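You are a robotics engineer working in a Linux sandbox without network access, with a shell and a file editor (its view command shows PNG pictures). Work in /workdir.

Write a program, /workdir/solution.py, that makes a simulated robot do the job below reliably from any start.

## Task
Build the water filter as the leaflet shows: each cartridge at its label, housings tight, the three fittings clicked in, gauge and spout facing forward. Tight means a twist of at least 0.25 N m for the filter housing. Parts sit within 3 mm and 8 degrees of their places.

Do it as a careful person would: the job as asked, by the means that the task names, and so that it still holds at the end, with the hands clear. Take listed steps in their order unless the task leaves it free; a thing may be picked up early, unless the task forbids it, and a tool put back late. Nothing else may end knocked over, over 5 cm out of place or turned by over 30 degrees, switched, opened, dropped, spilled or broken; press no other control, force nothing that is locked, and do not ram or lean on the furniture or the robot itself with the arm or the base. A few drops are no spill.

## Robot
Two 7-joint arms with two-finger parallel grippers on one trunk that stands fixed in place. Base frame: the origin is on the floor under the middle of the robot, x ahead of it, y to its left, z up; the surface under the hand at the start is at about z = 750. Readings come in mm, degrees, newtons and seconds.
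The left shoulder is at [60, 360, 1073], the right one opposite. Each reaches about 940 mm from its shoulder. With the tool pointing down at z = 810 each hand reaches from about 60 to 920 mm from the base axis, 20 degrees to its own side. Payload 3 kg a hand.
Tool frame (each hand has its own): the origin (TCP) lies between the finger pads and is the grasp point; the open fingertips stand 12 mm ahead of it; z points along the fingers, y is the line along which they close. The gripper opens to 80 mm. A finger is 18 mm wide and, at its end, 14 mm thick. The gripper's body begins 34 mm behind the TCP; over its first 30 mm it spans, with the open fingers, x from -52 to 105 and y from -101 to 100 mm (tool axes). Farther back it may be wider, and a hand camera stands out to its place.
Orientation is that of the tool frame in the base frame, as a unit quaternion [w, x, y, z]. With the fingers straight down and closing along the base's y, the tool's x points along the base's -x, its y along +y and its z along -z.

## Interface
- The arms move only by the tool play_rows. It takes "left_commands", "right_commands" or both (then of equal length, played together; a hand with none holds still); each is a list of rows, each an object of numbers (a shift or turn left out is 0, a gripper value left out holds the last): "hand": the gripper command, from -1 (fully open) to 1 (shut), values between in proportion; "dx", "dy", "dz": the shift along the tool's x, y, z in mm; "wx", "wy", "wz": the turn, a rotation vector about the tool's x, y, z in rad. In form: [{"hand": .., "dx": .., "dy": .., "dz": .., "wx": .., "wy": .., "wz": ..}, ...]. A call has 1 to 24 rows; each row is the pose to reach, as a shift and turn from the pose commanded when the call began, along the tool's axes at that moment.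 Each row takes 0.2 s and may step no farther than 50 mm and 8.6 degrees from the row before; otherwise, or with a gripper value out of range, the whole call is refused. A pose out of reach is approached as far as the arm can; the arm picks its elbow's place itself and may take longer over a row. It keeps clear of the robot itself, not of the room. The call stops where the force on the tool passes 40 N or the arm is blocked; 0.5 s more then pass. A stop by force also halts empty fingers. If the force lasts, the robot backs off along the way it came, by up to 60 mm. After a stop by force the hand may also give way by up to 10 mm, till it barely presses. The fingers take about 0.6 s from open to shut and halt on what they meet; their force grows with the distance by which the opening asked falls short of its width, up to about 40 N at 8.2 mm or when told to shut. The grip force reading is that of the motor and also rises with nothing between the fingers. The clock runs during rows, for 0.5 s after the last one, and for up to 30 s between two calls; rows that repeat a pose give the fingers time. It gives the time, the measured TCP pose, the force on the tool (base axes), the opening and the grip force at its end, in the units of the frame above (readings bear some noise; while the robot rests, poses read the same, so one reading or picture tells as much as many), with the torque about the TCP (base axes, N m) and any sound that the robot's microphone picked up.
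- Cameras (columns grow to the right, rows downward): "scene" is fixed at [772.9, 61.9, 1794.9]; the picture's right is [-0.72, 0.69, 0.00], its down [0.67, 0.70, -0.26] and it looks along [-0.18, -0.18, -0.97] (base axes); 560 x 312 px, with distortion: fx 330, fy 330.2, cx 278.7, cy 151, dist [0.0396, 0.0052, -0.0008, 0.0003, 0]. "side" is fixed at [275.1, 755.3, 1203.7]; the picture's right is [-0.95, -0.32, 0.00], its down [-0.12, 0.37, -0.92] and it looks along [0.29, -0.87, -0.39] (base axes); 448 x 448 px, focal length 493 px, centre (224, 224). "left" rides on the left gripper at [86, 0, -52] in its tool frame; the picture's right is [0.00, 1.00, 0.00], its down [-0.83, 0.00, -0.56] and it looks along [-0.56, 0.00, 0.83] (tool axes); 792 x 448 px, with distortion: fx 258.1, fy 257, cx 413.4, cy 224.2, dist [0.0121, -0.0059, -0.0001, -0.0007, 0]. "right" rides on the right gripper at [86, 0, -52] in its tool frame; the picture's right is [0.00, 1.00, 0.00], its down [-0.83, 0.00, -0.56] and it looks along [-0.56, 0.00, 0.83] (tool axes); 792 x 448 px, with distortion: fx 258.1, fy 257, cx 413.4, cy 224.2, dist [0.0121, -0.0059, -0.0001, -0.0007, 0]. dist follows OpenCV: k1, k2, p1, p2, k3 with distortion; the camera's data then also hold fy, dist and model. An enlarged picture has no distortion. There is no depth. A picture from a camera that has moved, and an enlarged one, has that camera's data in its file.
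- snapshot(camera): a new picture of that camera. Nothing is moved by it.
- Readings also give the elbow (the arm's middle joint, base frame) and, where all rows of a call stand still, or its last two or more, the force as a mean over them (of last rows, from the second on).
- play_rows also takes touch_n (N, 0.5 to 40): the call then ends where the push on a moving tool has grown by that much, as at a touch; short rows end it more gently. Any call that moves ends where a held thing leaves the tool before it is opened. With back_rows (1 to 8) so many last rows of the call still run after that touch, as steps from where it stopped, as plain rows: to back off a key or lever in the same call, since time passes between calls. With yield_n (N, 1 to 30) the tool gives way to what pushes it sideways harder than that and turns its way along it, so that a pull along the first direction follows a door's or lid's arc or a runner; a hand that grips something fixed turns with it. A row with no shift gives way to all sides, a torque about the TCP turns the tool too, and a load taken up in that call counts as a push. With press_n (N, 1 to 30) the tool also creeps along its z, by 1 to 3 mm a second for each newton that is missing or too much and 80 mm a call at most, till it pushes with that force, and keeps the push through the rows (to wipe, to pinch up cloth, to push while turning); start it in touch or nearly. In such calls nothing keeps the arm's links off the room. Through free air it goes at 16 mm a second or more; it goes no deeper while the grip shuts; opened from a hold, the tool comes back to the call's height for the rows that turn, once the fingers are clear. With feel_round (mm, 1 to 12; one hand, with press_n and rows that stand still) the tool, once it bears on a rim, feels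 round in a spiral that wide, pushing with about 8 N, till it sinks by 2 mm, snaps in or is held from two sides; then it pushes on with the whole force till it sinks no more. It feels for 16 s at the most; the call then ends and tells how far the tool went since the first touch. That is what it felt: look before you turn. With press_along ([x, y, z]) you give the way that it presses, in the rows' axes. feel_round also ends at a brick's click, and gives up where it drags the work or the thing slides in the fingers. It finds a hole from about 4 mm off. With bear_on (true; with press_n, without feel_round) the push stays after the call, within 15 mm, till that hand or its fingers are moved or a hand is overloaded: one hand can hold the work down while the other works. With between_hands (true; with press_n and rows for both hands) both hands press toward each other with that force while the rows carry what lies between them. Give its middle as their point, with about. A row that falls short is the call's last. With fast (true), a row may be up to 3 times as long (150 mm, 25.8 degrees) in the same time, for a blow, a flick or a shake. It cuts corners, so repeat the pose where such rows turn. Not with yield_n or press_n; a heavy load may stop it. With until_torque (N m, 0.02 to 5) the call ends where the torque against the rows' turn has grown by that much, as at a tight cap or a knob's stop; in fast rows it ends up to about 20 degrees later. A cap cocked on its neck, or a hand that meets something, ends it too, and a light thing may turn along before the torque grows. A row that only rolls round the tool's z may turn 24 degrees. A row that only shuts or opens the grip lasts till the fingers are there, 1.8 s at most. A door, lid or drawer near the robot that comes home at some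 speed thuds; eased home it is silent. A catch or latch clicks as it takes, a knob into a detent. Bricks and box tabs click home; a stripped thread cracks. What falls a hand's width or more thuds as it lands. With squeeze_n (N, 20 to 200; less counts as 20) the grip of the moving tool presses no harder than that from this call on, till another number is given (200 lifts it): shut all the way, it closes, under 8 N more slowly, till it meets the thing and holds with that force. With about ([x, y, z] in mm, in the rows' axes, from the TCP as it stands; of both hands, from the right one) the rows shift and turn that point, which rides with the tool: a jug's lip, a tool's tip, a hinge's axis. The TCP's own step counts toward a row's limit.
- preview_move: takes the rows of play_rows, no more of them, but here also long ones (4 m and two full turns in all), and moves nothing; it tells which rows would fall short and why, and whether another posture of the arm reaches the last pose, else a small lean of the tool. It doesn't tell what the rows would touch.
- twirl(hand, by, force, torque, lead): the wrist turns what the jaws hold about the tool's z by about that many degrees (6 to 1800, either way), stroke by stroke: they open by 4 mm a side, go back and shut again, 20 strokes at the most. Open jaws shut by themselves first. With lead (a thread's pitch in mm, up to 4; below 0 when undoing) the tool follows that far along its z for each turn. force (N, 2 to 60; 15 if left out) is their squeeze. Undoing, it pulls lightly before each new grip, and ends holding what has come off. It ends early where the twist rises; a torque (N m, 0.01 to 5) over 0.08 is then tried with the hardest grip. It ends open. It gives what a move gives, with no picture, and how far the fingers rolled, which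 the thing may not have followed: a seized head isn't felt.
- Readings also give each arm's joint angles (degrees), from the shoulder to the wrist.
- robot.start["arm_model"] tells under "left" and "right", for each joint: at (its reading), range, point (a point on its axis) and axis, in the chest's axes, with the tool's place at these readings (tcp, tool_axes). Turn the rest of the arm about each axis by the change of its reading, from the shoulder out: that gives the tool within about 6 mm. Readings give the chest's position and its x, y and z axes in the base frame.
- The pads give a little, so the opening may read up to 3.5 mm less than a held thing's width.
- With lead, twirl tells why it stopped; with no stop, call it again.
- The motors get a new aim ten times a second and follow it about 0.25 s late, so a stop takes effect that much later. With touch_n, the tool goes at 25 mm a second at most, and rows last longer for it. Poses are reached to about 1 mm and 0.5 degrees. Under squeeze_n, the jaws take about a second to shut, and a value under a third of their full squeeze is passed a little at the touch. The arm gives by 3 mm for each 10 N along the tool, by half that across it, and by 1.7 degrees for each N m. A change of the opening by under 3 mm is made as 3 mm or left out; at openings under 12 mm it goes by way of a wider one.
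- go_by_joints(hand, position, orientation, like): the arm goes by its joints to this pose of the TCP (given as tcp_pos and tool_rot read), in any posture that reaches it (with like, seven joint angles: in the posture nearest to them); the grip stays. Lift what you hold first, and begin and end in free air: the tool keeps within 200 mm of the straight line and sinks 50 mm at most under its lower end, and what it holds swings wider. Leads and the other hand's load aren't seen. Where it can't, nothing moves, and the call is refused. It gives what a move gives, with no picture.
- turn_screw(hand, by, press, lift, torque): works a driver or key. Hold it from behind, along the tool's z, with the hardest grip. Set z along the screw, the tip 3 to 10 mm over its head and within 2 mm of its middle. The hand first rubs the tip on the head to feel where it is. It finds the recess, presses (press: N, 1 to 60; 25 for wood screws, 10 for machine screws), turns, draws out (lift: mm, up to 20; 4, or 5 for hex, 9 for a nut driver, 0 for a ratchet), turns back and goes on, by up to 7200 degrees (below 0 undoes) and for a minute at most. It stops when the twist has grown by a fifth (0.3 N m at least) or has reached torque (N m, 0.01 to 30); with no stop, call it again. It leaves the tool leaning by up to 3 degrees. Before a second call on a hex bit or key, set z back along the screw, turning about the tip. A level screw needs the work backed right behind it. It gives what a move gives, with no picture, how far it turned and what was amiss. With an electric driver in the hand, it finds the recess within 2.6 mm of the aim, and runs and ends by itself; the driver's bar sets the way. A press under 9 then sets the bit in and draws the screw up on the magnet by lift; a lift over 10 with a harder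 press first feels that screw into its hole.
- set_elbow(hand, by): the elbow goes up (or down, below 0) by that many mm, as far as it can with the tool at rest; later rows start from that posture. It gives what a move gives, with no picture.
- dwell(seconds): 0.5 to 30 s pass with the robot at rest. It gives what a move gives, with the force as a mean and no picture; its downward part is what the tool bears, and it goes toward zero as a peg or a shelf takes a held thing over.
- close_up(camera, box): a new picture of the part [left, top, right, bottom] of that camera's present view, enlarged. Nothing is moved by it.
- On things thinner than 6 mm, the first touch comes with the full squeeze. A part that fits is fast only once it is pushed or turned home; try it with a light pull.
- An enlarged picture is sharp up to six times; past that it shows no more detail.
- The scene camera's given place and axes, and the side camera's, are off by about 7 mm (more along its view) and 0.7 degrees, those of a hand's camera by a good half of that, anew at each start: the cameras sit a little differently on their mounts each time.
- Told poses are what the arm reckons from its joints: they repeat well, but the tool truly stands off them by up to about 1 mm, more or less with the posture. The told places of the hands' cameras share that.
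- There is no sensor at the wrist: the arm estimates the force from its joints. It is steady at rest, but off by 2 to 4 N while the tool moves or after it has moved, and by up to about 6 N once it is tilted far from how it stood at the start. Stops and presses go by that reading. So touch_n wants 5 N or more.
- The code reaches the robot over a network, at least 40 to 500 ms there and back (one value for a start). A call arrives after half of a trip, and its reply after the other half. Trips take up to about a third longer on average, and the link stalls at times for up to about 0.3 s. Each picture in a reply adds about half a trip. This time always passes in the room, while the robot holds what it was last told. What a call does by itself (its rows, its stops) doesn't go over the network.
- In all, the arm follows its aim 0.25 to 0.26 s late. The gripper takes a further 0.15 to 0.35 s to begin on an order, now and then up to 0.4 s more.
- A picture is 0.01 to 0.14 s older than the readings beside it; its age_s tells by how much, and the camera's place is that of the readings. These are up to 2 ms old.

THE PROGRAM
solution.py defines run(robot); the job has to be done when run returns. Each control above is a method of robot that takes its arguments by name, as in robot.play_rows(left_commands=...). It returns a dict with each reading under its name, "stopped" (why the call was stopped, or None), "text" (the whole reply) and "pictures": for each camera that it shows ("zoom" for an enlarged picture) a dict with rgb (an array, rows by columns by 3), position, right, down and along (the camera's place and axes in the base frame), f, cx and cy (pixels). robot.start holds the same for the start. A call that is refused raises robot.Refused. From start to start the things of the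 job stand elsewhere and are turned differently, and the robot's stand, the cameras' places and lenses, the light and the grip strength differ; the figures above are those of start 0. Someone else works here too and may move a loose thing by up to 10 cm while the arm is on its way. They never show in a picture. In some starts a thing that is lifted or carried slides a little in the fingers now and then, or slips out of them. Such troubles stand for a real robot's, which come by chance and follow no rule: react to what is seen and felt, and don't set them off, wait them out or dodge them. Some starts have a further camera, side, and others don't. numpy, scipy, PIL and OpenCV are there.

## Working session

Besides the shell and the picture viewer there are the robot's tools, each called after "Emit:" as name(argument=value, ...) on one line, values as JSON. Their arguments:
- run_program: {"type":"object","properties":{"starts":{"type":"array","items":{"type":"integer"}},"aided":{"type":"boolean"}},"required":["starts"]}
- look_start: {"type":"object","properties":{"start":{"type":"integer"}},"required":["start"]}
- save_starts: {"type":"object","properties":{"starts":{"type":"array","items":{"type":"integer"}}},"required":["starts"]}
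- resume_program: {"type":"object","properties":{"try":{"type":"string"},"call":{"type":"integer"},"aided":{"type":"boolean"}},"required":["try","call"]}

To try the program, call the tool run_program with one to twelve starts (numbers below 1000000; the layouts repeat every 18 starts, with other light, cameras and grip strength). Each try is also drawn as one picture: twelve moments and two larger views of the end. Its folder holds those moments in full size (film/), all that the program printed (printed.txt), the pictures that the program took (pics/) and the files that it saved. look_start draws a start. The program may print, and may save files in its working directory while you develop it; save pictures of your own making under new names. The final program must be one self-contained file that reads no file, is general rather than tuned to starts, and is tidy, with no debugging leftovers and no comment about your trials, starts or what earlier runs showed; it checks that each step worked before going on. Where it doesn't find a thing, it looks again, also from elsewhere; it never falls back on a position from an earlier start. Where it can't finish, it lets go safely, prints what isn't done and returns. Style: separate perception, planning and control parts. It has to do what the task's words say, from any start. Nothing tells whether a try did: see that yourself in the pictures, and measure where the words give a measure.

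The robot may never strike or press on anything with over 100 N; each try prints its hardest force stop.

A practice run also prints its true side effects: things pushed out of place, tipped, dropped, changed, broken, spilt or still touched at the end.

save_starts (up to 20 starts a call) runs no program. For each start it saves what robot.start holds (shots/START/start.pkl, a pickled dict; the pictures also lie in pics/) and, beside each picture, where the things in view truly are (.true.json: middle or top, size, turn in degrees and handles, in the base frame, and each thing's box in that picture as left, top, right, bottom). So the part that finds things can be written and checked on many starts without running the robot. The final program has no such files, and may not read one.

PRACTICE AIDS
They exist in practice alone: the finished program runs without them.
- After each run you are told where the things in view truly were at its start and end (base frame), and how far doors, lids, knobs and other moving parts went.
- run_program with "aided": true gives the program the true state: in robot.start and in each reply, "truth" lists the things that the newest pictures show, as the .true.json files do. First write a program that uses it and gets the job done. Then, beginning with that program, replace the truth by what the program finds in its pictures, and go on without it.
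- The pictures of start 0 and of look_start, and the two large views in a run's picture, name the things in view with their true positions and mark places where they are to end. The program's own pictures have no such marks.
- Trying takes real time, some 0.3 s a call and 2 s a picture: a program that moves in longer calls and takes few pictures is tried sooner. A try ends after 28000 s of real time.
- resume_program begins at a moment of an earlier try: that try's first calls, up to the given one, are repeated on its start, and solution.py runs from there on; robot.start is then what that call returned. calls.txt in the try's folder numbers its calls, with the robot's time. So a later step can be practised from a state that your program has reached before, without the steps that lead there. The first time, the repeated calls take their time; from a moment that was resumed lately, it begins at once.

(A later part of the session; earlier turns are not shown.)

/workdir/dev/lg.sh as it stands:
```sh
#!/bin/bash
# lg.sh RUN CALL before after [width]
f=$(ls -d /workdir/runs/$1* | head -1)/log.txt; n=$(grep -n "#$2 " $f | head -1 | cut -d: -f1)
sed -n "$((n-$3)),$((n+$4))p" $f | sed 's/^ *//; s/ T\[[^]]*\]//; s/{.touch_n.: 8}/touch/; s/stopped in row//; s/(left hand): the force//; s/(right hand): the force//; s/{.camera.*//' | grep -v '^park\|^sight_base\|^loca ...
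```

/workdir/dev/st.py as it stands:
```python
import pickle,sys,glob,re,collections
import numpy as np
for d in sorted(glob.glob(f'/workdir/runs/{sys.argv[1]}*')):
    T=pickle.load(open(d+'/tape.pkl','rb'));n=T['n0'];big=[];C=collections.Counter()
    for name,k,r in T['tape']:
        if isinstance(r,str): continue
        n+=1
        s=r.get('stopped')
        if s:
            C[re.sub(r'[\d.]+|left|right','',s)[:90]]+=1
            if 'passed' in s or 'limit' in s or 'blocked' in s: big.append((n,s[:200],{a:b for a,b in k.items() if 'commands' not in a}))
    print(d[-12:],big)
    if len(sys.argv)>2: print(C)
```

Emit:
run_program(starts=[114,115,116,117,118,119,120,121,122,123,124,130], aided=true)

```text
start 114: the program ran to its end; ended at 1205 s after 621 calls; force stops 0; side effects: none; picture: runs/035_start114/film.png
truly, at the start (base frame, mm): sealing ring middle [645.0, 150.0, 765.0], turned -90.0 degrees; sediment cartridge middle [886.0, 238.0, 793.0], turned 3.0 degrees; end cap middle [791.0, 353.0, 761.0], turned 103.0 degrees; sealing ring middle [645.0, 65.0, 765.0], turned -90.0 degrees; carbon cartridge middle [780.0, 280.0, 793.0], turned -90.0 degrees; end cap middle [695.0, 365.0, 761.0], turned -90.0 degrees; sealing ring middle [645.0, -20.0, 765.0], turned -90.0 degrees; mineral cartridge middle [860.0, 360.0, 793.0], turned -90.0 degrees; end cap middle [695.0, 280.0, 761.0], turned -90.0 degrees; filter housing middle [850.0, -150.0, 802.0], turned -90.0 degrees; filter housing middle [850.0, -235.0, 802.0], turned -90.0 degrees; filter housing middle [770.0, -192.0, 802.0], turned -90.0 degrees; hose connector middle [627.0, 215.0, 763.0], turned -94.0 degrees; pressure gauge middle [615.0, 320.0, 787.0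], turned -90.0 degrees; spout middle [642.0, -170.0, 815.0], turned -90.0 degrees; spray bottle trigger middle [830.0, -558.0, 975.0], turned to -0.0 degrees (shut 0.0, open 20.0)
truly, at the end (base frame, mm): sealing ring middle [807.0, 150.0, 783.0], turned -149.0 degrees; sediment cartridge middle [807.0, 150.0, 833.0], turned -37.0 degrees; end cap middle [807.0, -18.0, 868.0], turned 43.0 degrees; sealing ring middle [807.0, -19.0, 783.0], turned -143.0 degrees; carbon cartridge middle [807.0, 65.0, 833.0], turned -130.0 degrees; end cap middle [806.0, 151.0, 868.0], turned 130.0 degrees; sealing ring middle [807.0, 65.0, 783.0], turned -65.0 degrees; mineral cartridge middle [807.0, -19.0, 833.0], turned -120.0 degrees; end cap middle [807.0, 65.0, 868.0], turned -59.0 degrees; filter housing middle [807.0, -19.0, 833.0], turned -100.0 degrees; filter housing middle [807.0, 66.0, 833.0], turned -109.0 degrees; filter housing middle [807.0, 151.0, 833.0], turned -99.0 degrees; hose connector middle [773.0, 206.0, 805.0], turned 99.0 degrees; pressure gauge middle [827.0, 206.0, 813.0], turned -90.0 degrees; spout middle [747.0, -74.0, 842.0], turned -90.0 degrees; spray bottle trigger middle [830.0, -558.0, 975.0], turned to -0.0 degrees (shut 0.0, open 20.0)
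truly, parts that move: spray bottle trigger turns from 0 (shut) to 20 (open) degrees: -0 at the start, -0 to -0 on the way, -0 at the end; red hot water paddle turns from 0 (shut) to 20 (open) degrees: -0 at the start, -0 to -0 on the way, -0 at the end
#186 t334 Setback: the fingers met something beside the cap.
#621 t1205 The water filter is built.
calls 621 pics 112 t 1205 cpu 137

start 115: the program ran to its end; ended at 1030 s after 585 calls; force stops 1, the hardest at 40 N; side effects: none; picture: runs/035_start115/film.png
truly, at the start (base frame, mm): sealing ring middle [495.0, 100.0, 765.0], turned -90.0 degrees; sediment cartridge middle [859.0, 197.0, 788.0], turned -163.0 degrees; end cap middle [641.0, 283.0, 761.0], turned -58.0 degrees; sealing ring middle [495.0, 15.0, 765.0], turned -90.0 degrees; carbon cartridge middle [613.0, 213.0, 793.0], turned 92.0 degrees; end cap middle [545.0, 315.0, 761.0], turned -90.0 degrees; sealing ring middle [495.0, -70.0, 765.0], turned -90.0 degrees; mineral cartridge middle [710.0, 310.0, 793.0], turned -90.0 degrees; end cap middle [535.0, 244.0, 761.0], turned 43.0 degrees; filter housing middle [700.0, -200.0, 802.0], turned -90.0 degrees; filter housing middle [700.0, -285.0, 802.0], turned -90.0 degrees; filter housing middle [600.0, -269.0, 783.0], turned -47.0 degrees; hose connector middle [494.0, 154.0, 763.0], turned -106.0 degrees; pressure gauge middle [429.0, 290.0, 763.0], turned 14.0 degrees; spout middle [493.0, -220.0, 815.0], turned -90.0 degrees; old toothbrush middle [680.0, -460.0, 758.0], turned -86.0 degrees
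truly, at the end (base frame, mm): sealing ring middle [657.0, -71.0, 783.0], turned -48.0 degrees; sediment cartridge middle [657.0, 99.0, 833.0], turned 157.0 degrees; end cap middle [657.0, -71.0, 868.0], turned -57.0 degrees; sealing ring middle [657.0, 99.0, 783.0], turned -65.0 degrees; carbon cartridge middle [657.0, 15.0, 833.0], turned 52.0 degrees; end cap middle [657.0, 99.0, 868.0], turned -130.0 degrees; sealing ring middle [657.0, 15.0, 783.0], turned -93.0 degrees; mineral cartridge middle [657.0, -71.0, 833.0], turned -130.0 degrees; end cap middle [657.0, 14.0, 868.0], turned 63.0 degrees; filter housing middle [657.0, 99.0, 833.0], turned -100.0 degrees; filter housing middle [657.0, 14.0, 833.0], turned -59.0 degrees; filter housing middle [657.0, -71.0, 833.0], turned -71.0 degrees; hose connector middle [623.0, 154.0, 805.0], turned 89.0 degrees; pressure gauge middle [677.0, 154.0, 813.0], turned -90.0 degrees; spout middle [597.0, -125.0, 842.0], turned -92.0 degrees; spray bottle trigger middle [681.0, -607.0, 975.0], turned to -0.0 degrees (shut 0.0, open 20.0)
truly, parts that move: spray bottle trigger turns from 0 (shut) to 20 (open) degrees: -0 at the start, -0 to -0 on the way, -0 at the end; red hot water paddle turns from 0 (shut) to 20 (open) degrees: -0 at the start, -0 to -0 on the way, -0 at the end
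#585 t1030 The water filter is built.
calls 585 pics 113 t 1030 cpu 121

start 116: the program ran to its end; ended at 1173 s after 678 calls; force stops 0; side effects: none; picture: runs/035_start116/film.png
truly, at the start (base frame, mm): sealing ring middle [595.0, 150.0, 765.0], turned -90.0 degrees; sediment cartridge middle [874.0, 263.0, 791.0], turned 127.0 degrees; end cap middle [744.0, 362.0, 761.0], turned 119.0 degrees; sealing ring middle [595.0, 65.0, 765.0], turned -90.0 degrees; carbon cartridge middle [716.0, 291.0, 793.0], turned -9.0 degrees; end cap middle [645.0, 365.0, 761.0], turned -90.0 degrees; sealing ring middle [595.0, -20.0, 765.0], turned -90.0 degrees; mineral cartridge middle [810.0, 360.0, 793.0], turned -90.0 degrees; end cap middle [645.0, 280.0, 761.0], turned -90.0 degrees; filter housing middle [800.0, -150.0, 802.0], turned -90.0 degrees; filter housing middle [800.0, -235.0, 802.0], turned -90.0 degrees; filter housing middle [678.0, -206.0, 783.0], turned 113.0 degrees; hose connector middle [627.0, 203.0, 763.0], turned -9.0 degrees; pressure gauge middle [592.0, 311.0, 763.0], turned -25.0 degrees; spout middle [592.0, -170.0, 815.0], turned -90.0 degrees; filter kit board middle [690.0, 65.0, 759.0], turned -90.0 degrees
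truly, at the end (base frame, mm): sealing ring middle [757.0, 150.0, 783.0], turned -86.0 degrees; sediment cartridge middle [756.0, 149.0, 833.0], turned 77.0 degrees; end cap middle [756.0, -21.0, 868.0], turned 79.0 degrees; sealing ring middle [757.0, 64.0, 783.0], turned -78.0 degrees; carbon cartridge middle [756.0, 64.0, 833.0], turned -39.0 degrees; end cap middle [756.0, 148.0, 868.0], turned -140.0 degrees; sealing ring middle [756.0, -21.0, 783.0], turned -54.0 degrees; mineral cartridge middle [756.0, -21.0, 833.0], turned -120.0 degrees; end cap middle [757.0, 63.0, 868.0], turned -90.0 degrees; filter housing middle [757.0, 64.0, 833.0], turned -111.0 degrees; filter housing middle [757.0, 149.0, 833.0], turned -109.0 degrees; filter housing middle [757.0, -21.0, 833.0], turned -69.0 degrees; hose connector middle [723.0, 204.0, 805.0], turned 110.0 degrees; pressure gauge middle [777.0, 204.0, 813.0], turned -90.0 degrees; spout middle [696.0, -75.0, 842.0], turned -90.0 degrees; spray bottle trigger middle [780.0, -558.0, 975.0], turned to -0.0 degrees (shut 0.0, open 20.0)
truly, parts that move: spray bottle trigger turns from 0 (shut) to 20 (open) degrees: -0 at the start, -0 to -0 on the way, -0 at the end; red hot water paddle turns from 0 (shut) to 20 (open) degrees: -0 at the start, -0 to -0 on the way, -0 at the end; blue cold water paddle turns from 0 (shut) to 20 (open) degrees: -0 at the start, -0 to -0 on the way, -0 at the end
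#252 t384 Setback: a part slipped out of the fingers.
#277 t445 Setback: a part slipped out of the fingers.
#678 t1173 The water filter is built.
calls 678 pics 129 t 1173 cpu 191

start 117: the program ran to its end; ended at 989 s after 600 calls; force stops 0; side effects: none; picture: runs/035_start117/film.png
truly, at the start (base frame, mm): sealing ring middle [545.0, 100.0, 765.0], turned -90.0 degrees; sediment cartridge middle [822.0, 248.0, 791.0], turned 177.0 degrees; end cap middle [566.0, 219.0, 761.0], turned 128.0 degrees; sealing ring middle [545.0, 15.0, 765.0], turned -90.0 degrees; carbon cartridge middle [680.0, 230.0, 793.0], turned -90.0 degrees; end cap middle [595.0, 315.0, 761.0], turned -90.0 degrees; sealing ring middle [545.0, -70.0, 765.0], turned -90.0 degrees; mineral cartridge middle [760.0, 310.0, 793.0], turned -90.0 degrees; end cap middle [489.0, 201.0, 761.0], turned -154.0 degrees; filter housing middle [750.0, -200.0, 802.0], turned -90.0 degrees; filter housing middle [750.0, -285.0, 802.0], turned -90.0 degrees; filter housing middle [670.0, -242.0, 802.0], turned -90.0 degrees; hose connector middle [548.0, -148.0, 763.0], turned 34.0 degrees; pressure gauge middle [480.0, 266.0, 763.0], turned 28.0 degrees; spout middle [542.0, -220.0, 815.0], turned -90.0 degrees; filter base middle [692.0, 15.0, 783.0], turned -90.0 degrees
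truly, at the end (base frame, mm): sealing ring middle [708.0, 99.0, 783.0], turned -80.0 degrees; sediment cartridge middle [707.0, 100.0, 833.0], turned 149.0 degrees; end cap middle [706.0, 15.0, 868.0], turned 78.0 degrees; sealing ring middle [707.0, 14.0, 783.0], turned -83.0 degrees; carbon cartridge middle [707.0, 15.0, 833.0], turned -120.0 degrees; end cap middle [706.0, -70.0, 868.0], turned -40.0 degrees; sealing ring middle [707.0, -71.0, 783.0], turned -102.0 degrees; mineral cartridge middle [707.0, -70.0, 833.0], turned -120.0 degrees; end cap middle [706.0, 100.0, 868.0], turned -153.0 degrees; filter housing middle [707.0, 15.0, 833.0], turned -100.0 degrees; filter housing middle [707.0, -70.0, 833.0], turned -59.0 degrees; filter housing middle [707.0, 100.0, 833.0], turned -69.0 degrees; hose connector middle [673.0, 155.0, 805.0], turned 159.0 degrees; pressure gauge middle [727.0, 155.0, 813.0], turned -90.0 degrees; spout middle [646.0, -125.0, 842.0], turned -91.0 degrees; spray bottle trigger middle [730.0, -608.0, 975.0], turned to -0.0 degrees (shut 0.0, open 20.0)
truly, parts that move: red hot water paddle turns from 0 (shut) to 20 (open) degrees: -0 at the start, -0 to -0 on the way, -0 at the end; spray bottle trigger turns from 0 (shut) to 20 (open) degrees: -0 at the start, -0 to -0 on the way, -0 at the end
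#600 t989 The water filter is built.
calls 600 pics 111 t 989 cpu 108

start 118: the program ran to its end; ended at 1084 s after 584 calls; force stops 0; side effects: none; picture: runs/035_start118/film.png
truly, at the start (base frame, mm): sealing ring middle [595.0, 50.0, 765.0], turned -90.0 degrees; sediment cartridge middle [872.0, 114.0, 791.0], turned -90.0 degrees; end cap middle [759.0, 264.0, 761.0], turned 24.0 degrees; sealing ring middle [595.0, -35.0, 765.0], turned -90.0 degrees; carbon cartridge middle [720.0, 198.0, 793.0], turned -2.0 degrees; end cap middle [639.0, 246.0, 761.0], turned 13.0 degrees; sealing ring middle [595.0, -120.0, 765.0], turned -90.0 degrees; mineral cartridge middle [826.0, 263.0, 793.0], turned 172.0 degrees; end cap middle [536.0, 183.0, 761.0], turned -1.0 degrees; filter housing middle [800.0, -250.0, 802.0], turned -90.0 degrees; filter housing middle [800.0, -335.0, 802.0], turned -90.0 degrees; filter housing middle [713.0, -308.0, 783.0], turned -133.0 degrees; hose connector middle [544.0, -10.0, 763.0], turned -49.0 degrees; pressure gauge middle [559.0, 257.0, 763.0], turned -141.0 degrees; spout middle [592.0, -270.0, 815.0], turned -90.0 degrees; filter base middle [741.0, -35.0, 783.0], turned -90.0 degrees
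truly, at the end (base frame, mm): sealing ring middle [759.0, 50.0, 783.0], turned -80.0 degrees; sediment cartridge middle [760.0, 49.0, 833.0], turned -132.0 degrees; end cap middle [758.0, -35.0, 868.0], turned -17.0 degrees; sealing ring middle [759.0, -35.0, 783.0], turned -122.0 degrees; carbon cartridge middle [759.0, -35.0, 833.0], turned 8.0 degrees; end cap middle [759.0, 49.0, 868.0], turned -27.0 degrees; sealing ring middle [759.0, -120.0, 783.0], turned -98.0 degrees; mineral cartridge middle [758.0, -120.0, 833.0], turned -148.0 degrees; end cap middle [758.0, -120.0, 868.0], turned -51.0 degrees; filter housing middle [759.0, 50.0, 833.0], turned -100.0 degrees; filter housing middle [759.0, -35.0, 833.0], turned -49.0 degrees; filter housing middle [758.0, -120.0, 833.0], turned -59.0 degrees; hose connector middle [726.0, 105.0, 805.0], turned 131.0 degrees; pressure gauge middle [780.0, 104.0, 813.0], turned -91.0 degrees; spout middle [698.0, -175.0, 842.0], turned -91.0 degrees
truly, parts that move: red hot water paddle turns from 0 (shut) to 20 (open) degrees: -0 at the start, -0 to -0 on the way, -0 at the end
#584 t1084 The water filter is built.
calls 584 pics 109 t 1084 cpu 115

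start 119: the program ran to its end; ended at 1141 s after 591 calls; force stops 0; side effects: none; picture: runs/035_start119/film.png
truly, at the start (base frame, mm): sealing ring middle [495.0, 100.0, 765.0], turned -90.0 degrees; sediment cartridge middle [776.0, 194.0, 791.0], turned 78.0 degrees; end cap middle [625.0, 310.0, 761.0], turned -90.0 degrees; sealing ring middle [495.0, 15.0, 765.0], turned -90.0 degrees; carbon cartridge middle [630.0, 230.0, 793.0], turned -90.0 degrees; end cap middle [547.0, 299.0, 761.0], turned 132.0 degrees; sealing ring middle [495.0, -70.0, 765.0], turned -90.0 degrees; mineral cartridge middle [710.0, 310.0, 793.0], turned -90.0 degrees; end cap middle [545.0, 230.0, 761.0], turned -90.0 degrees; filter housing middle [700.0, -200.0, 802.0], turned -90.0 degrees; filter housing middle [727.0, -319.0, 782.0], turned -1.0 degrees; filter housing middle [559.0, -277.0, 783.0], turned -91.0 degrees; hose connector middle [541.0, 170.0, 763.0], turned 101.0 degrees; pressure gauge middle [465.0, 270.0, 787.0], turned -90.0 degrees; spout middle [492.0, -220.0, 815.0], turned -90.0 degrees; filter kit board middle [590.0, 15.0, 759.0], turned -90.0 degrees
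truly, at the end (base frame, mm): sealing ring middle [657.0, -70.0, 783.0], turned -69.0 degrees; sediment cartridge middle [657.0, 99.0, 833.0], turned 46.0 degrees; end cap middle [656.0, -70.0, 868.0], turned -130.0 degrees; sealing ring middle [657.0, 99.0, 783.0], turned -78.0 degrees; carbon cartridge middle [657.0, 15.0, 833.0], turned -120.0 degrees; end cap middle [657.0, 99.0, 868.0], turned 102.0 degrees; sealing ring middle [657.0, 16.0, 783.0], turned -99.0 degrees; mineral cartridge middle [657.0, -70.0, 833.0], turned -151.0 degrees; end cap middle [656.0, 15.0, 868.0], turned -80.0 degrees; filter housing middle [657.0, 100.0, 833.0], turned -28.0 degrees; filter housing middle [657.0, -70.0, 833.0], turned -18.0 degrees; filter housing middle [657.0, 15.0, 833.0], turned -79.0 degrees; hose connector middle [623.0, 155.0, 805.0], turned 103.0 degrees; pressure gauge middle [677.0, 155.0, 813.0], turned -90.0 degrees; spout middle [597.0, -127.0, 842.0], turned -86.0 degrees; spray bottle trigger middle [680.0, -608.0, 975.0], turned to -0.0 degrees (shut 0.0, open 20.0)
truly, parts that move: spray bottle trigger turns from 0 (shut) to 20 (open) degrees: -0 at the start, -0 to -0 on the way, -0 at the end; red hot water paddle turns from 0 (shut) to 20 (open) degrees: -0 at the start, -0 to -0 on the way, -0 at the end
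#120 t223 Setback: the mineral is not where it was.
#591 t1140 The water filter is built.
calls 591 pics 117 t 1140 cpu 152

start 120: the program ran to its end; ended at 988 s after 575 calls; force stops 0; side effects: none; picture: runs/035_start120/film.png
truly, at the start (base frame, mm): sealing ring middle [595.0, 150.0, 765.0], turned -90.0 degrees; sediment cartridge middle [905.0, 286.0, 788.0], turned 30.0 degrees; end cap middle [732.0, 370.0, 761.0], turned 0.0 degrees; sealing ring middle [595.0, 65.0, 765.0], turned -90.0 degrees; carbon cartridge middle [742.0, 294.0, 793.0], turned 118.0 degrees; end cap middle [645.0, 365.0, 761.0], turned -90.0 degrees; sealing ring middle [595.0, -20.0, 765.0], turned -90.0 degrees; mineral cartridge middle [810.0, 360.0, 793.0], turned -90.0 degrees; end cap middle [645.0, 280.0, 761.0], turned -90.0 degrees; filter housing middle [800.0, -150.0, 802.0], turned -90.0 degrees; filter housing middle [800.0, -235.0, 802.0], turned -90.0 degrees; filter housing middle [709.0, -213.0, 783.0], turned 145.0 degrees; hose connector middle [662.0, 221.0, 763.0], turned -48.0 degrees; pressure gauge middle [565.0, 320.0, 787.0], turned -90.0 degrees; spout middle [592.0, -170.0, 815.0], turned -90.0 degrees; filter kit board middle [690.0, 65.0, 759.0], turned -90.0 degrees
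truly, at the end (base frame, mm): sealing ring middle [757.0, 150.0, 783.0], turned -106.0 degrees; sediment cartridge middle [757.0, 151.0, 833.0], turned -30.0 degrees; end cap middle [756.0, -19.0, 868.0], turned -80.0 degrees; sealing ring middle [757.0, 65.0, 783.0], turned -79.0 degrees; carbon cartridge middle [756.0, 65.0, 833.0], turned 87.0 degrees; end cap middle [757.0, 151.0, 868.0], turned -130.0 degrees; sealing ring middle [757.0, -19.0, 783.0], turned -54.0 degrees; mineral cartridge middle [756.0, -19.0, 833.0], turned -120.0 degrees; end cap middle [756.0, 65.0, 868.0], turned -79.0 degrees; filter housing middle [757.0, 65.0, 833.0], turned -98.0 degrees; filter housing middle [757.0, 150.0, 833.0], turned -107.0 degrees; filter housing middle [757.0, -20.0, 833.0], turned -152.0 degrees; hose connector middle [723.0, 205.0, 805.0], turned 131.0 degrees; pressure gauge middle [777.0, 205.0, 813.0], turned -90.0 degrees; spout middle [696.0, -75.0, 842.0], turned -90.0 degrees; spray bottle trigger middle [780.0, -558.0, 975.0], turned to -0.0 degrees (shut 0.0, open 20.0)
truly, parts that move: spray bottle trigger turns from 0 (shut) to 20 (open) degrees: -0 at the start, -0 to -0 on the way, -0 at the end; red hot water paddle turns from 0 (shut) to 20 (open) degrees: -0 at the start, -0 to -0 on the way, -0 at the end
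#369 t611 Setback: the housing is not where it was.
#575 t988 The water filter is built.
calls 575 pics 115 t 988 cpu 137

start 121: the program ran to its end; ended at 901 s after 548 calls; force stops 0; side effects: none; picture: runs/035_start121/film.png
truly, at the start (base frame, mm): sealing ring middle [495.0, 150.0, 765.0], turned -90.0 degrees; sediment cartridge middle [770.0, 275.0, 792.0], turned -78.0 degrees; end cap middle [604.0, 362.0, 761.0], turned 0.0 degrees; sealing ring middle [495.0, 65.0, 765.0], turned -90.0 degrees; carbon cartridge middle [598.0, 274.0, 793.0], turned -113.0 degrees; end cap middle [545.0, 365.0, 761.0], turned -90.0 degrees; sealing ring middle [495.0, -20.0, 765.0], turned -90.0 degrees; mineral cartridge middle [727.0, 368.0, 793.0], turned -65.0 degrees; end cap middle [528.0, 296.0, 761.0], turned 5.0 degrees; filter housing middle [700.0, -150.0, 802.0], turned -90.0 degrees; filter housing middle [715.0, -218.0, 783.0], turned -179.0 degrees; filter housing middle [620.0, -192.0, 802.0], turned -90.0 degrees; hose connector middle [436.0, 219.0, 763.0], turned -45.0 degrees; pressure gauge middle [465.0, 320.0, 787.0], turned -90.0 degrees; spout middle [492.0, -170.0, 815.0], turned -90.0 degrees; spray bottle trigger middle [681.0, -557.0, 975.0], turned to -0.0 degrees (shut 0.0, open 20.0)
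truly, at the end (base frame, mm): sealing ring middle [656.0, -21.0, 783.0], turned -113.0 degrees; sediment cartridge middle [657.0, 149.0, 833.0], turned -105.0 degrees; end cap middle [656.0, -20.0, 868.0], turned -41.0 degrees; sealing ring middle [657.0, 150.0, 783.0], turned -74.0 degrees; carbon cartridge middle [657.0, 65.0, 833.0], turned -144.0 degrees; end cap middle [657.0, 65.0, 868.0], turned 149.0 degrees; sealing ring middle [657.0, 65.0, 783.0], turned -83.0 degrees; mineral cartridge middle [656.0, -20.0, 833.0], turned -95.0 degrees; end cap middle [657.0, 149.0, 868.0], turned -46.0 degrees; filter housing middle [657.0, 150.0, 833.0], turned -118.0 degrees; filter housing middle [656.0, -20.0, 833.0], turned -49.0 degrees; filter housing middle [657.0, 65.0, 833.0], turned -68.0 degrees; hose connector middle [624.0, 205.0, 805.0], turned 101.0 degrees; pressure gauge middle [678.0, 204.0, 813.0], turned -90.0 degrees; spout middle [596.0, -75.0, 842.0], turned -90.0 degrees; spray bottle trigger middle [681.0, -557.0, 975.0], turned to -0.0 degrees (shut 0.0, open 20.0)
truly, parts that move: spray bottle trigger turns from 0 (shut) to 20 (open) degrees: -0 at the start, -0 to -0 on the way, -0 at the end; red hot water paddle turns from 0 (shut) to 20 (open) degrees: -0 at the start, -0 to -0 on the way, -0 at the end
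#375 t585 Setback: the housing is not where it was.
#548 t901 The water filter is built.
calls 548 pics 111 t 901 cpu 119

start 122: the program ran to its end; ended at 1213 s after 610 calls; force stops 1, the hardest at 40 N; side effects: none; picture: runs/035_start122/film.png
truly, at the start (base frame, mm): sealing ring middle [495.0, 100.0, 765.0], turned -90.0 degrees; sediment cartridge middle [877.0, 142.0, 788.0], turned -54.0 degrees; end cap middle [625.0, 310.0, 761.0], turned -90.0 degrees; sealing ring middle [495.0, 15.0, 765.0], turned -90.0 degrees; carbon cartridge middle [630.0, 230.0, 793.0], turned -90.0 degrees; end cap middle [545.0, 315.0, 761.0], turned -90.0 degrees; sealing ring middle [495.0, -70.0, 765.0], turned -90.0 degrees; mineral cartridge middle [710.0, 310.0, 793.0], turned -90.0 degrees; end cap middle [545.0, 230.0, 761.0], turned -90.0 degrees; filter housing middle [700.0, -200.0, 802.0], turned -90.0 degrees; filter housing middle [731.0, -281.0, 783.0], turned -118.0 degrees; filter housing middle [620.0, -242.0, 802.0], turned -90.0 degrees; hose connector middle [503.0, 157.0, 763.0], turned 51.0 degrees; pressure gauge middle [471.0, 301.0, 763.0], turned 54.0 degrees; spout middle [493.0, -220.0, 815.0], turned -90.0 degrees; filter kit board middle [590.0, 15.0, 759.0], turned -90.0 degrees
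truly, at the end (base frame, mm): sealing ring middle [658.0, -71.0, 783.0], turned -30.0 degrees; sediment cartridge middle [658.0, 100.0, 833.0], turned -124.0 degrees; end cap middle [657.0, -70.0, 868.0], turned -130.0 degrees; sealing ring middle [658.0, 100.0, 783.0], turned -73.0 degrees; carbon cartridge middle [658.0, 16.0, 833.0], turned -121.0 degrees; end cap middle [658.0, 100.0, 868.0], turned -130.0 degrees; sealing ring middle [658.0, 15.0, 783.0], turned -94.0 degrees; mineral cartridge middle [657.0, -70.0, 833.0], turned -130.0 degrees; end cap middle [657.0, 15.0, 868.0], turned -91.0 degrees; filter housing middle [658.0, 100.0, 833.0], turned -30.0 degrees; filter housing middle [657.0, -70.0, 833.0], turned -49.0 degrees; filter housing middle [658.0, 15.0, 833.0], turned -71.0 degrees; hose connector middle [624.0, 155.0, 805.0], turned 111.0 degrees; pressure gauge middle [678.0, 155.0, 813.0], turned -90.0 degrees; spout middle [597.0, -126.0, 842.0], turned -87.0 degrees; spray bottle trigger middle [681.0, -607.0, 975.0], turned to -0.0 degrees (shut 0.0, open 20.0)
truly, parts that move: spray bottle trigger turns from 0 (shut) to 20 (open) degrees: -0 at the start, -0 to -0 on the way, -0 at the end; red hot water paddle turns from 0 (shut) to 20 (open) degrees: -0 at the start, -0 to -0 on the way, -0 at the end; blue cold water paddle turns from 0 (shut) to 20 (open) degrees: -0 at the start, -0 to -0 on the way, -0 at the end
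#73 t159 Setback: the fingers did not close on the ring.
#610 t1213 The water filter is built.
calls 610 pics 118 t 1213 cpu 156

start 123: the program ran to its end; ended at 1095 s after 625 calls; force stops 0; side effects: none; picture: runs/035_start123/film.png
truly, at the start (base frame, mm): sealing ring middle [495.0, 50.0, 765.0], turned -90.0 degrees; sediment cartridge middle [779.0, 230.0, 790.0], turned -123.0 degrees; end cap middle [625.0, 260.0, 761.0], turned -90.0 degrees; sealing ring middle [495.0, -35.0, 765.0], turned -90.0 degrees; carbon cartridge middle [630.0, 180.0, 793.0], turned -90.0 degrees; end cap middle [545.0, 265.0, 761.0], turned -90.0 degrees; sealing ring middle [495.0, -120.0, 765.0], turned -90.0 degrees; mineral cartridge middle [692.0, 264.0, 793.0], turned -72.0 degrees; end cap middle [474.0, 188.0, 761.0], turned -2.0 degrees; filter housing middle [723.0, -266.0, 783.0], turned -163.0 degrees; filter housing middle [699.0, -366.0, 783.0], turned 180.0 degrees; filter housing middle [620.0, -292.0, 802.0], turned -90.0 degrees; hose connector middle [443.0, -158.0, 763.0], turned 30.0 degrees; pressure gauge middle [465.0, 264.0, 763.0], turned 16.0 degrees; spout middle [492.0, -270.0, 815.0], turned -90.0 degrees; filter base middle [641.0, -35.0, 783.0], turned -90.0 degrees
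truly, at the end (base frame, mm): sealing ring middle [660.0, 51.0, 783.0], turned -81.0 degrees; sediment cartridge middle [660.0, 50.0, 833.0], turned -151.0 degrees; end cap middle [658.0, -119.0, 868.0], turned -121.0 degrees; sealing ring middle [660.0, -35.0, 783.0], turned -102.0 degrees; carbon cartridge middle [660.0, -35.0, 833.0], turned -110.0 degrees; end cap middle [660.0, -35.0, 868.0], turned -130.0 degrees; sealing ring middle [659.0, -120.0, 783.0], turned -98.0 degrees; mineral cartridge middle [658.0, -119.0, 833.0], turned -101.0 degrees; end cap middle [660.0, 50.0, 868.0], turned 18.0 degrees; filter housing middle [659.0, -120.0, 833.0], turned -19.0 degrees; filter housing middle [659.0, -35.0, 833.0], turned -68.0 degrees; filter housing middle [660.0, 50.0, 833.0], turned -60.0 degrees; hose connector middle [626.0, 105.0, 805.0], turned 121.0 degrees; pressure gauge middle [680.0, 105.0, 813.0], turned -90.0 degrees; spout middle [598.0, -174.0, 842.0], turned -90.0 degrees; spray bottle trigger middle [680.0, -658.0, 975.0], turned to -0.0 degrees (shut 0.0, open 20.0)
truly, parts that move: red hot water paddle turns from 0 (shut) to 20 (open) degrees: -0 at the start, -0 to -0 on the way, -0 at the end; spray bottle trigger turns from 0 (shut) to 20 (open) degrees: -0 at the start, -0 to -0 on the way, -0 at the end
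#586 t1006 Setback: the spout is not where it was.
#625 t1095 The water filter is built.
calls 625 pics 123 t 1095 cpu 202

start 124: the program ran to its end; ended at 1028 s after 587 calls; force stops 0; side effects: none; picture: runs/035_start124/film.png
truly, at the start (base frame, mm): sealing ring middle [495.0, 200.0, 765.0], turned -90.0 degrees; sediment cartridge middle [754.0, 239.0, 793.0], turned -148.0 degrees; end cap middle [647.0, 420.0, 761.0], turned -63.0 degrees; sealing ring middle [495.0, 115.0, 765.0], turned -90.0 degrees; carbon cartridge middle [630.0, 330.0, 793.0], turned -90.0 degrees; end cap middle [529.0, 406.0, 761.0], turned -41.0 degrees; sealing ring middle [495.0, 30.0, 765.0], turned -90.0 degrees; mineral cartridge middle [710.0, 410.0, 793.0], turned -90.0 degrees; end cap middle [530.0, 299.0, 761.0], turned 150.0 degrees; filter housing middle [700.0, -100.0, 802.0], turned -90.0 degrees; filter housing middle [727.0, -218.0, 782.0], turned -89.0 degrees; filter housing middle [620.0, -142.0, 802.0], turned -90.0 degrees; hose connector middle [438.0, 282.0, 763.0], turned 85.0 degrees; pressure gauge middle [456.0, 423.0, 763.0], turned 160.0 degrees; spout middle [493.0, -120.0, 815.0], turned -90.0 degrees; filter kit board middle [590.0, 115.0, 759.0], turned -90.0 degrees
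truly, at the end (base frame, mm): sealing ring middle [657.0, 30.0, 783.0], turned -99.0 degrees; sediment cartridge middle [658.0, 200.0, 833.0], turned -178.0 degrees; end cap middle [657.0, 30.0, 868.0], turned -114.0 degrees; sealing ring middle [658.0, 114.0, 783.0], turned -80.0 degrees; carbon cartridge middle [657.0, 115.0, 833.0], turned -131.0 degrees; end cap middle [658.0, 200.0, 868.0], turned -102.0 degrees; sealing ring middle [658.0, 201.0, 783.0], turned -77.0 degrees; mineral cartridge middle [656.0, 30.0, 833.0], turned -120.0 degrees; end cap middle [657.0, 115.0, 868.0], turned 120.0 degrees; filter housing middle [657.0, 115.0, 833.0], turned -98.0 degrees; filter housing middle [657.0, 30.0, 833.0], turned -51.0 degrees; filter housing middle [658.0, 200.0, 833.0], turned -159.0 degrees; hose connector middle [624.0, 255.0, 805.0], turned 122.0 degrees; pressure gauge middle [678.0, 255.0, 813.0], turned -90.0 degrees; spout middle [597.0, -25.0, 842.0], turned -90.0 degrees; spray bottle trigger middle [681.0, -507.0, 975.0], turned to -0.0 degrees (shut 0.0, open 20.0)
truly, parts that move: spray bottle trigger turns from 0 (shut) to 20 (open) degrees: -0 at the start, -0 to -0 on the way, -0 at the end; red hot water paddle turns from 0 (shut) to 20 (open) degrees: -0 at the start, -0 to -0 on the way, -0 at the end; blue cold water paddle turns from 0 (shut) to 20 (open) degrees: -0 at the start, -0 to -0 on the way, -0 at the end
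#587 t1028 The water filter is built.
calls 587 pics 114 t 1028 cpu 118

start 130: the program ran to its end; ended at 1199 s after 654 calls; force stops 0; side effects: none; picture: runs/035_start130/film.png
truly, at the start (base frame, mm): sealing ring middle [645.0, 100.0, 765.0], turned -90.0 degrees; sediment cartridge middle [922.0, 216.0, 791.0], turned 156.0 degrees; end cap middle [775.0, 310.0, 761.0], turned -90.0 degrees; sealing ring middle [645.0, 15.0, 765.0], turned -90.0 degrees; carbon cartridge middle [780.0, 230.0, 793.0], turned -90.0 degrees; end cap middle [695.0, 315.0, 761.0], turned -90.0 degrees; sealing ring middle [645.0, -70.0, 765.0], turned -90.0 degrees; mineral cartridge middle [860.0, 310.0, 793.0], turned -90.0 degrees; end cap middle [695.0, 230.0, 761.0], turned -90.0 degrees; filter housing middle [850.0, -200.0, 802.0], turned -90.0 degrees; filter housing middle [854.0, -271.0, 783.0], turned -27.0 degrees; filter housing middle [770.0, -242.0, 802.0], turned -90.0 degrees; hose connector middle [613.0, 217.0, 763.0], turned 82.0 degrees; pressure gauge middle [634.0, 322.0, 763.0], turned 78.0 degrees; spout middle [642.0, -220.0, 815.0], turned -90.0 degrees; filter kit board middle [740.0, 15.0, 759.0], turned -90.0 degrees
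truly, at the end (base frame, mm): sealing ring middle [806.0, 15.0, 783.0], turned -37.0 degrees; sediment cartridge middle [808.0, 101.0, 833.0], turned 76.0 degrees; end cap middle [806.0, -70.0, 868.0], turned -69.0 degrees; sealing ring middle [808.0, 101.0, 783.0], turned -81.0 degrees; carbon cartridge middle [807.0, 16.0, 833.0], turned -121.0 degrees; end cap middle [807.0, 100.0, 868.0], turned -130.0 degrees; sealing ring middle [806.0, -69.0, 783.0], turned -53.0 degrees; mineral cartridge middle [806.0, -69.0, 833.0], turned -60.0 degrees; end cap middle [806.0, 16.0, 868.0], turned -40.0 degrees; filter housing middle [807.0, 15.0, 833.0], turned -92.0 degrees; filter housing middle [807.0, -70.0, 833.0], turned -90.0 degrees; filter housing middle [807.0, 100.0, 833.0], turned -99.0 degrees; hose connector middle [774.0, 155.0, 805.0], turned 131.0 degrees; pressure gauge middle [828.0, 155.0, 813.0], turned -90.0 degrees; spout middle [746.0, -124.0, 842.0], turned -90.0 degrees
truly, parts that move: red hot water paddle turns from 0 (shut) to 20 (open) degrees: -0 at the start, -0 to -0 on the way, -0 at the end
#654 t1199 The water filter is built.
calls 654 pics 115 t 1199 cpu 117
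```

```bash
cd /workdir && python dev/st.py 035 | cut -c1-200 | grep -v '\[\]'; for s in 115 122; do n=$(python dev/st.py 035_start$s | sed 's/.*\[(\([0-9]*\),.*/\1/'); echo "== $s $n"; dev/lg.sh 035_start$s $n 7 4 220; done
```

```text
035_start115 [(98, 'stopped in row 1 (left hand): the force on the tool passed its limit at 40 N (the readings are from after the stop); the commanded pose is now the measured one', {})]
035_start122 [(73, 'stopped in row 1 (right hand): the force on the tool passed its limit at 40 N (the readings are from after the stop); the commanded pose is now the measured one', {})]
== 115 98
look_closely(ring[495.9, 100.2, 765.0] z[0.0, 0.0, 1.0] yaw-3 s0.76)
= ring[495.8, 99.9, 765.4] z[0.0, -0.0, 1.0] yaw-3 s0.92 | true [495.0, 100.0, 765.0] err [ 0.81 -0.12  0.39]
= [521.0 107.6 776.1 z[-0.001, 0.0, -1.0] yaw107.0]
pick_up(left, Move(ring[495.8, 99.9, 765.4] z[0.0, -0.0, 1.0] yaw-3 s0.76 left cost1.6 slant0 w4.5 pick[521.0 108.0 775.7 z[0.0, -0.0, -1.0] yaw107.0] drop[668.8 -48.6 807.5 z[-0.0, -0.0, -1.0] yaw149.7] GOAL), [521.0 10
#95 t176 l 1r dx-0.49 dy0.04 dz0.66  -> [519.4, 107.0, 869.3] F[0.2, 0.9, 0.3] w15.6 
#96 t182 l 23r dx-0.06 dy0.16 dz95.75 touch -> [520.0, 106.9, 775.2] F[-1.7, 1.3, 6.5] w15.8 
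#97 t182 l 1r dx0.09 dy-0.01 dz-1.30  -> [520.0, 106.9, 775.2] F[-0.9, 0.6, 4.4] w15.8 
#98 t184 l 1r hand1.00  -> [520.1, 106.8, 775.4] F[0.4, 0.3, 1.2] w4.8 STOP  1  
#99 t185 l 4r dx0.03 dy-0.02 dz-16.00 touch -> [519.8, 107.0, 791.7] F[0.4, 1.6, -0.8] w4.8 
set_down(left, [655.5 -71.3 796.8 z[0.0, 0.0, 1.0] yaw-30.3], Goal(ring y-85 open 0))
sight_target(left, [655.5 -71.3 796.8 z[0.0, 0.0, 1.0] yaw-30.3], Goal(ring y-85 open 0))
#100 t188 l 12r dx-210.66 dy113.11 dz-52.32 wz-0.75  -> [688.5, -61.7, 842.3] F[-0.7, 0.7, 0.5] w4.8 
== 122 73
= ring[496.0, -69.4, 765.1] z[0.0, 0.0, 1.0] yaw-3 s0.91 | true [495.0, -70.0, 765.0] err [0.97 0.6  0.08]
= [511.7 -90.5 775.8 z[-0.002, -0.0, -1.0] yaw-143.4]
pick_up(right, Move(ring[496.0, -69.4, 765.1] z[0.0, 0.0, 1.0] yaw-3 s0.65 right cost0.8 slant0 w4.5 pick[510.3 -90.7 775.7 z[0.0, 0.0, -1.0] yaw-143.4] drop[668.7 -7.4 807.3 z[-0.001, -0.0, -1.0] yaw-150.0] GOAL), [511.
#69 t150 r 1r dx-1.21 dy-0.81 dz0.01  -> [510.4, -90.6, 869.3] F[-0.5, 0.2, -0.5] w16.4 
#70 t155 r 23r dx-0.19 dy-0.33 dz95.28 touch -> [511.6, -91.1, 775.3] F[-0.8, 0.1, 2.3] w16.4 
#71 t157 r 2r dx0.13 dy0.12 dz2.27 touch -> [511.7, -91.1, 775.2] F[-2.7, -0.8, 7.0] w16.4 
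#72 t158 r 1r dx0.16 dy0.14 dz-1.30  -> [511.7, -91.0, 775.3] F[-1.5, 0.0, 5.0] w16.4 
#73 t159 r 1r hand1.00  -> [511.5, -89.9, 775.3] F[-0.4, 1.1, -0.4] w9.6 STOP  1 
PRINT Setback: the fingers did not close on the ring.
make_safe()
#74 t160 r 1r hand0.46  -> [511.4, -89.9, 775.3] F[-0.5, 1.2, -0.6] w21.6 
#75 t164 r 9r dx0.38 dy0.15 dz-168.87  -> [511.2, -91.0, 943.8] F[-0.3, -0.7, -2.3] w21.6 
```

```bash
cd /workdir && for s in 119 122 121; do echo "== $s"; grep -n -A400 "Move(spout" runs/035_start$s/log.txt | grep -v "park\|in_reach\|= True\|preview" | sed 's/^[0-9]*[-:] *//; s/ T\[[^]]*\]//' | grep -A45 "^pick_up" | cut -c1-210 | head -48; done
```

```text
== 119
pick_up(right, Move(spout[492.4, -220.8, 815.1] z[0.01, -0.0, 1.0] yaw0 s0.49 right cost1.4 slant0 w9.5 pick[516.1 -220.3 855.0 z[0.0, -0.0, -1.0] yaw179.4] drop[620.0 -126.1 882.0 z[0.001, 0.001, -1.0] yaw-179
#576 t1098 r 1r dx0.14 dy-0.80 dz0.06 wy0.01 wz-0.01  -> [515.7, -220.5, 934.8] F[-0.6, 1.3, 1.1] w26.1 
#577 t1103 r 20r dx-0.45 dy-0.25 dz80.06 {'touch_n': 8} -> [515.8, -220.5, 854.1] F[0.2, -0.4, 1.1] w26.1 
#578 t1104 r 1r hand1.00  -> [515.8, -220.6, 854.1] F[0.4, -0.7, 1.0] w9.4 
#579 t1106 r 5r dx0.24 dy-0.03 dz-15.77 {'touch_n': 8} -> [515.5, -220.8, 869.8] F[0.3, 0.6, -0.2] w9.4 
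set_down(right, [624.1 -126.0 783.0 z[-0.001, -0.001, 1.0] yaw0.1], Goal(spout y-140 open 0))
sight_target(right, [624.1 -126.0 783.0 z[-0.001, -0.001, 1.0] yaw0.1], Goal(spout y-140 open 0))
#580 t1109 r 9r dx-129.92 dy94.39 dz-43.28 wy-0.01  -> [645.4, -125.1, 913.1] F[-1.2, -2.0, 0.5] w9.4 
#581 close_up pic116 {'camera': 'right', 'box': [154, 145, 674, 439]}
look_at_held(spout, [-4.4 0.0 98.5 z[0.002, 0.0, -1.0] yaw-179.6], [515.6 -220.9 854.9 z[-0.006, 0.004, -1.0] yaw-179.9])
= [-4.4 0.0 98.5 z[0.002, 0.0, -1.0] yaw-179.6] s0.48
sight_base(right, ndarray)
#582 close_up pic117 {'camera': 'right', 'box': [372, 107, 660, 270]}
locate([658.0 14.3 781.1 z[-0.001, -0.001, 1.0] yaw0.1], ndarray, 0.50)
= [657.6 13.9 781.6 z[-0.002, -0.002, 1.0] yaw-0.2] s0.73
= [622.9 -126.2 783.3 z[-0.002, -0.002, 1.0] yaw-0.2]
#583 t1111 r 2r dx26.31 dy-0.43 dz-0.32 wz0.00  -> [619.0, -126.5, 912.6] F[1.8, -0.8, 0.7] w9.4 
#584 t1113 r 11r dy0.09 dz37.53 {'touch_n': 8} -> [618.8, -126.2, 890.8] F[0.7, 0.3, -0.1] w9.4 STOP stopped in row 7 (right hand): the force
#585 t1114 r 7r dx-0.17 dy0.24 dz15.35 {'touch_n': 8} -> [618.8, -125.9, 890.2] F[1.4, -0.5, -1.6] w9.4 STOP stopped in row 3 (right hand): the force
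feel_round()
#586 t1132 r 4r  {'press_n': 10, 'feel_round': 4, 'press_along': [-1.999996000008001e-06, -0.0019999960000080005, 0.9999980000040002]} -> [619.1, -125.9, 879.6] F[-0.7, -2.3, 8.1] w9.4 
#587 t1134 r 3r dx-0.16 dy-0.04 dz4.75 wy-0.00 wz-0.01 {'touch_n': 8} -> [620.3, -126.5, 878.7] F[3.9, -0.2, -0.9] w9.4 STOP stopped in row 3 (right hand): the force heard: snap
let_go(right, Goal(spout y-140 open 0))
#588 t1136 r 1r hand0.35  -> [620.4, -126.5, 878.7] F[-1.3, -1.8, 2.4] w26.1 
#589 t1137 r 3r dx-0.07 dy-0.05 dz-35.00  -> [617.8, -125.5, 913.8] F[-0.6, -1.8, 0.0] w26.1 
make_safe()
#590 t1138 r 2r dx0.41 dy0.85 dz-30.91 wx0.00 wy0.00  -> [617.8, -126.0, 944.6] F[-0.3, -1.7, -1.0] w26.1 
#591 t1140 r 8r dx190.10 dy-251.05 dz-136.40 wz0.01  -> [429.9, -378.4, 1081.2] F[1.1, 0.0, 0.6] w26.1 
make_safe()
PRINT The water filter is built.
== 122
pick_up(right, Move(spout[493.4, -219.6, 815.0] z[0.01, 0.0, 1.0] yaw0 s0.51 right cost1.4 slant0 w9.5 pick[515.3 -220.1 855.0 z[0.0, 0.0, -1.0] yaw-179.9] drop[617.2 -125.1 882.1 z[-0.001, -0.001, -1.0] yaw179
#594 t1169 r 1r dx-2.11 dy0.62 dz0.02 wy0.01 wz-0.00  -> [516.3, -220.0, 934.6] F[0.6, -0.9, -2.0] w25.7 
#595 t1174 r 20r dx-0.50 dy0.10 dz80.30 {'touch_n': 8} -> [516.6, -220.0, 853.9] F[2.2, -0.4, -0.7] w25.7 
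#596 t1176 r 1r hand1.00  -> [516.5, -220.0, 853.9] F[2.2, -0.4, -0.8] w9.2 
#597 t1177 r 4r dx0.03 dy0.01 dz-15.98 {'touch_n': 8} -> [516.3, -220.0, 869.5] F[1.9, -0.2, -1.5] w9.2 
set_down(right, [621.0 -125.2 783.1 z[0.001, 0.001, 1.0] yaw-0.3], Goal(spout y-140 open 0))
sight_target(right, [621.0 -125.2 783.1 z[0.001, 0.001, 1.0] yaw-0.3], Goal(spout y-140 open 0))
#598 t1180 r 9r dx-125.37 dy93.70 dz-44.32 wy-0.01 wz0.01  -> [642.1, -125.4, 912.8] F[1.0, 0.9, -1.1] w9.2 
#599 close_up pic117 {'camera': 'right', 'box': [158, 119, 678, 413]}
look_at_held(spout, [-3.5 0.0 99.0 z[-0.002, -0.003, -1.0] yaw179.8], [516.8 -219.4 854.8 z[-0.01, -0.001, -1.0] yaw-179.6])
= [-3.5 0.0 99.0 z[-0.002, -0.003, -1.0] yaw179.8] s0.60
sight_base(right, ndarray)
#600 close_up pic118 {'camera': 'right', 'box': [377, 95, 668, 259]}
locate([655.8 14.8 781.0 z[0.001, 0.001, 1.0] yaw-0.3], ndarray, 0.50)
= [658.8 15.9 781.4 z[0.001, -0.0, 1.0] yaw0.0] s0.73
= [624.7 -124.3 783.3 z[0.001, -0.0, 1.0] yaw0.0]
#601 t1182 r 2r dx21.41 dy0.71 dz0.69 wz-0.00  -> [620.9, -126.0, 912.1] F[1.2, -0.4, -1.9] w9.2 
#602 t1183 r 1r dx0.12 dy0.66  -> [620.2, -124.3, 911.8] F[1.2, -0.3, -1.8] w9.2 
#603 t1185 r 11r dx-0.08 dy-0.04 dz36.54 {'touch_n': 8} -> [620.3, -124.2, 891.0] F[1.5, 0.1, -1.2] w9.2 STOP stopped in row 7 (right hand): the force
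#604 t1187 r 7r dx-0.28 dy-0.51 dz15.53 wy-0.01 {'touch_n': 8} -> [620.1, -124.6, 890.1] F[2.3, -0.4, -1.5] w9.2 STOP stopped in row 3 (right hand): the force
feel_round()
#605 t1205 r 4r  {'press_n': 10, 'feel_round': 4, 'press_along': [0.0060019339787262364, -0.001993978066241272, 0.999980000219998]} -> [620.9, -124.2, 879.3] F[1.1, 0.2, 6.9] w9.3 
#606 t1206 r 3r dx-0.42 dy0.27 dz4.43 wy-0.01 {'touch_n': 8} -> [621.3, -124.7, 878.1] F[1.2, -2.4, -2.7] w9.3 STOP stopped in row 3 (right hand): the force heard: snap
let_go(right, Goal(spout y-140 open 0))
#607 t1208 r 1r hand0.35  -> [619.8, -124.1, 878.3] F[1.8, 0.0, -1.9] w26.3 
#608 t1209 r 3r dx0.60 dy0.42 dz-35.15  -> [618.5, -123.5, 913.5] F[1.8, -0.4, -2.0] w26.3 
make_safe()
#609 t1210 r 2r dx0.29 dy0.53 dz-30.82  -> [617.9, -123.3, 945.0] F[1.4, -0.3, -1.5] w26.3 
#610 t1213 r 8r dx187.55 dy-256.96 dz-137.15 wy0.01  -> [428.2, -379.6, 1079.5] F[1.6, 0.6, -1.2] w26.3 
make_safe()
PRINT The water filter is built.
== 121
pick_up(right, Move(spout[492.9, -170.2, 815.0] z[0.0, -0.01, 1.0] yaw0 s0.45 right cost1.5 slant0 w9.5 pick[515.7 -169.6 855.0 z[0.0, 0.0, -1.0] yaw-178.3] drop[620.2 -75.6 882.6 z[-0.004, 0.001, -1.0] yaw179.
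#530 t876 r 1r dx-0.30 dy-1.23 dz0.30 wx-0.01 wz0.02  -> [517.0, -169.7, 934.1] F[-0.8, 0.8, 0.6] w25.8 
#531 t881 r 20r dx-0.07 dy-0.28 dz79.82 {'touch_n': 8} -> [517.2, -169.1, 854.0] F[-0.1, 0.0, 0.7] w25.8 
#532 t882 r 1r hand1.00  -> [517.3, -169.1, 854.1] F[-0.1, -0.2, 0.8] w9.3 
#533 t884 r 4r dx-0.39 dy0.30 dz-15.92 {'touch_n': 8} -> [516.8, -169.1, 870.3] F[-1.5, 1.7, 0.1] w9.3 
set_down(right, [623.8 -75.6 783.5 z[0.004, -0.001, 1.0] yaw-0.1], Goal(spout y-140 open 0))
sight_target(right, [623.8 -75.6 783.5 z[0.004, -0.001, 1.0] yaw-0.1], Goal(spout y-140 open 0))
#534 t886 r 9r dx-129.48 dy93.81 dz-43.37 wx0.01 wz0.01  -> [646.3, -75.4, 913.9] F[-1.2, 1.2, 0.2] w9.3 
#535 close_up pic109 {'camera': 'right', 'box': [149, 119, 640, 396]}
look_at_held(spout, [-3.3 0.0 98.8 z[0.003, -0.0, -1.0] yaw-179.9], [516.1 -170.3 854.9 z[-0.004, 0.006, -1.0] yaw-179.7])
= [-3.3 0.0 98.8 z[0.003, -0.0, -1.0] yaw-179.9] s0.51
sight_base(right, ndarray)
#536 close_up pic110 {'camera': 'right', 'box': [364, 94, 649, 255]}
locate([658.3 64.5 781.5 z[0.004, -0.001, 1.0] yaw-0.1], ndarray, 0.50)
= [657.3 64.5 781.8 z[0.003, -0.001, 1.0] yaw-0.5] s0.75
= [622.0 -75.4 783.7 z[0.003, -0.001, 1.0] yaw-0.5]
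#537 t888 r 2r dx26.77 dy0.22 dz-0.34 wz0.00  -> [619.8, -75.0, 914.5] F[-1.1, 0.4, 0.5] w9.3 
#538 t890 r 11r dx-0.10 dy0.03 dz38.22 {'touch_n': 8} -> [619.4, -74.1, 881.7] F[-1.1, 0.1, 2.3] w9.3 STOP stopped in row 11 (right hand): the forc
face_forward(right, [622.0 -75.4 783.7 z[0.003, -0.001, 1.0] yaw-0.5])
#539 close_up pic111 {'camera': 'right', 'box': [111, 104, 667, 418]}
look_at_facing(spout, [622.0 -75.4 783.5 z[0.003, -0.001, 1.0] yaw-0.5])
= [621.9 -74.9 784.5 z[0.0, 0.003, 1.0] yaw0.4] s0.50
push_down()
#540 t892 r 2r dx-0.00 dz2.00  -> [619.5, -74.0, 881.5] F[-1.7, -0.4, 5.8] w9.3 
#541 t893 r 2r dx-0.00 dz2.00  -> [619.7, -73.8, 881.4] F[-2.4, -0.9, 10.0] w9.3 
#542 t894 r 2r dx-0.00 dz2.00  -> [619.7, -73.8, 881.3] F[-2.1, 0.2, 13.5] w9.3 
#543 t895 r 2r dx-0.00 dz2.00  -> [620.7, -75.2, 880.2] F[-1.1, -3.7, 16.6] w9.3  heard: snap
#544 t896 r 1r dx0.01 dy0.01 dz-6.50  -> [620.7, -75.2, 880.2] F[3.1, -0.2, 1.4] w9.3 
let_go(right, Goal(spout y-140 open 0))
#545 t897 r 1r hand0.35  -> [619.3, -74.6, 879.8] F[-0.6, -0.3, 0.9] w26.4 
#546 t898 r 3r dx0.54 dy0.26 dz-34.40 wx0.00  -> [619.2, -74.9, 914.3] F[-1.1, -0.2, -0.2] w26.4 
make_safe()
#547 t899 r 2r dx0.29 dy-0.32 dz-29.72  -> [619.1, -74.8, 943.4] F[-0.6, 1.8, -0.5] w26.4 
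#548 t901 r 9r dx188.18 dy-305.35 dz-134.01  -> [429.9, -378.3, 1079.5] F[-1.5, 0.5, 0.2] w26.4 
make_safe()
PRINT The water filter is built.
```

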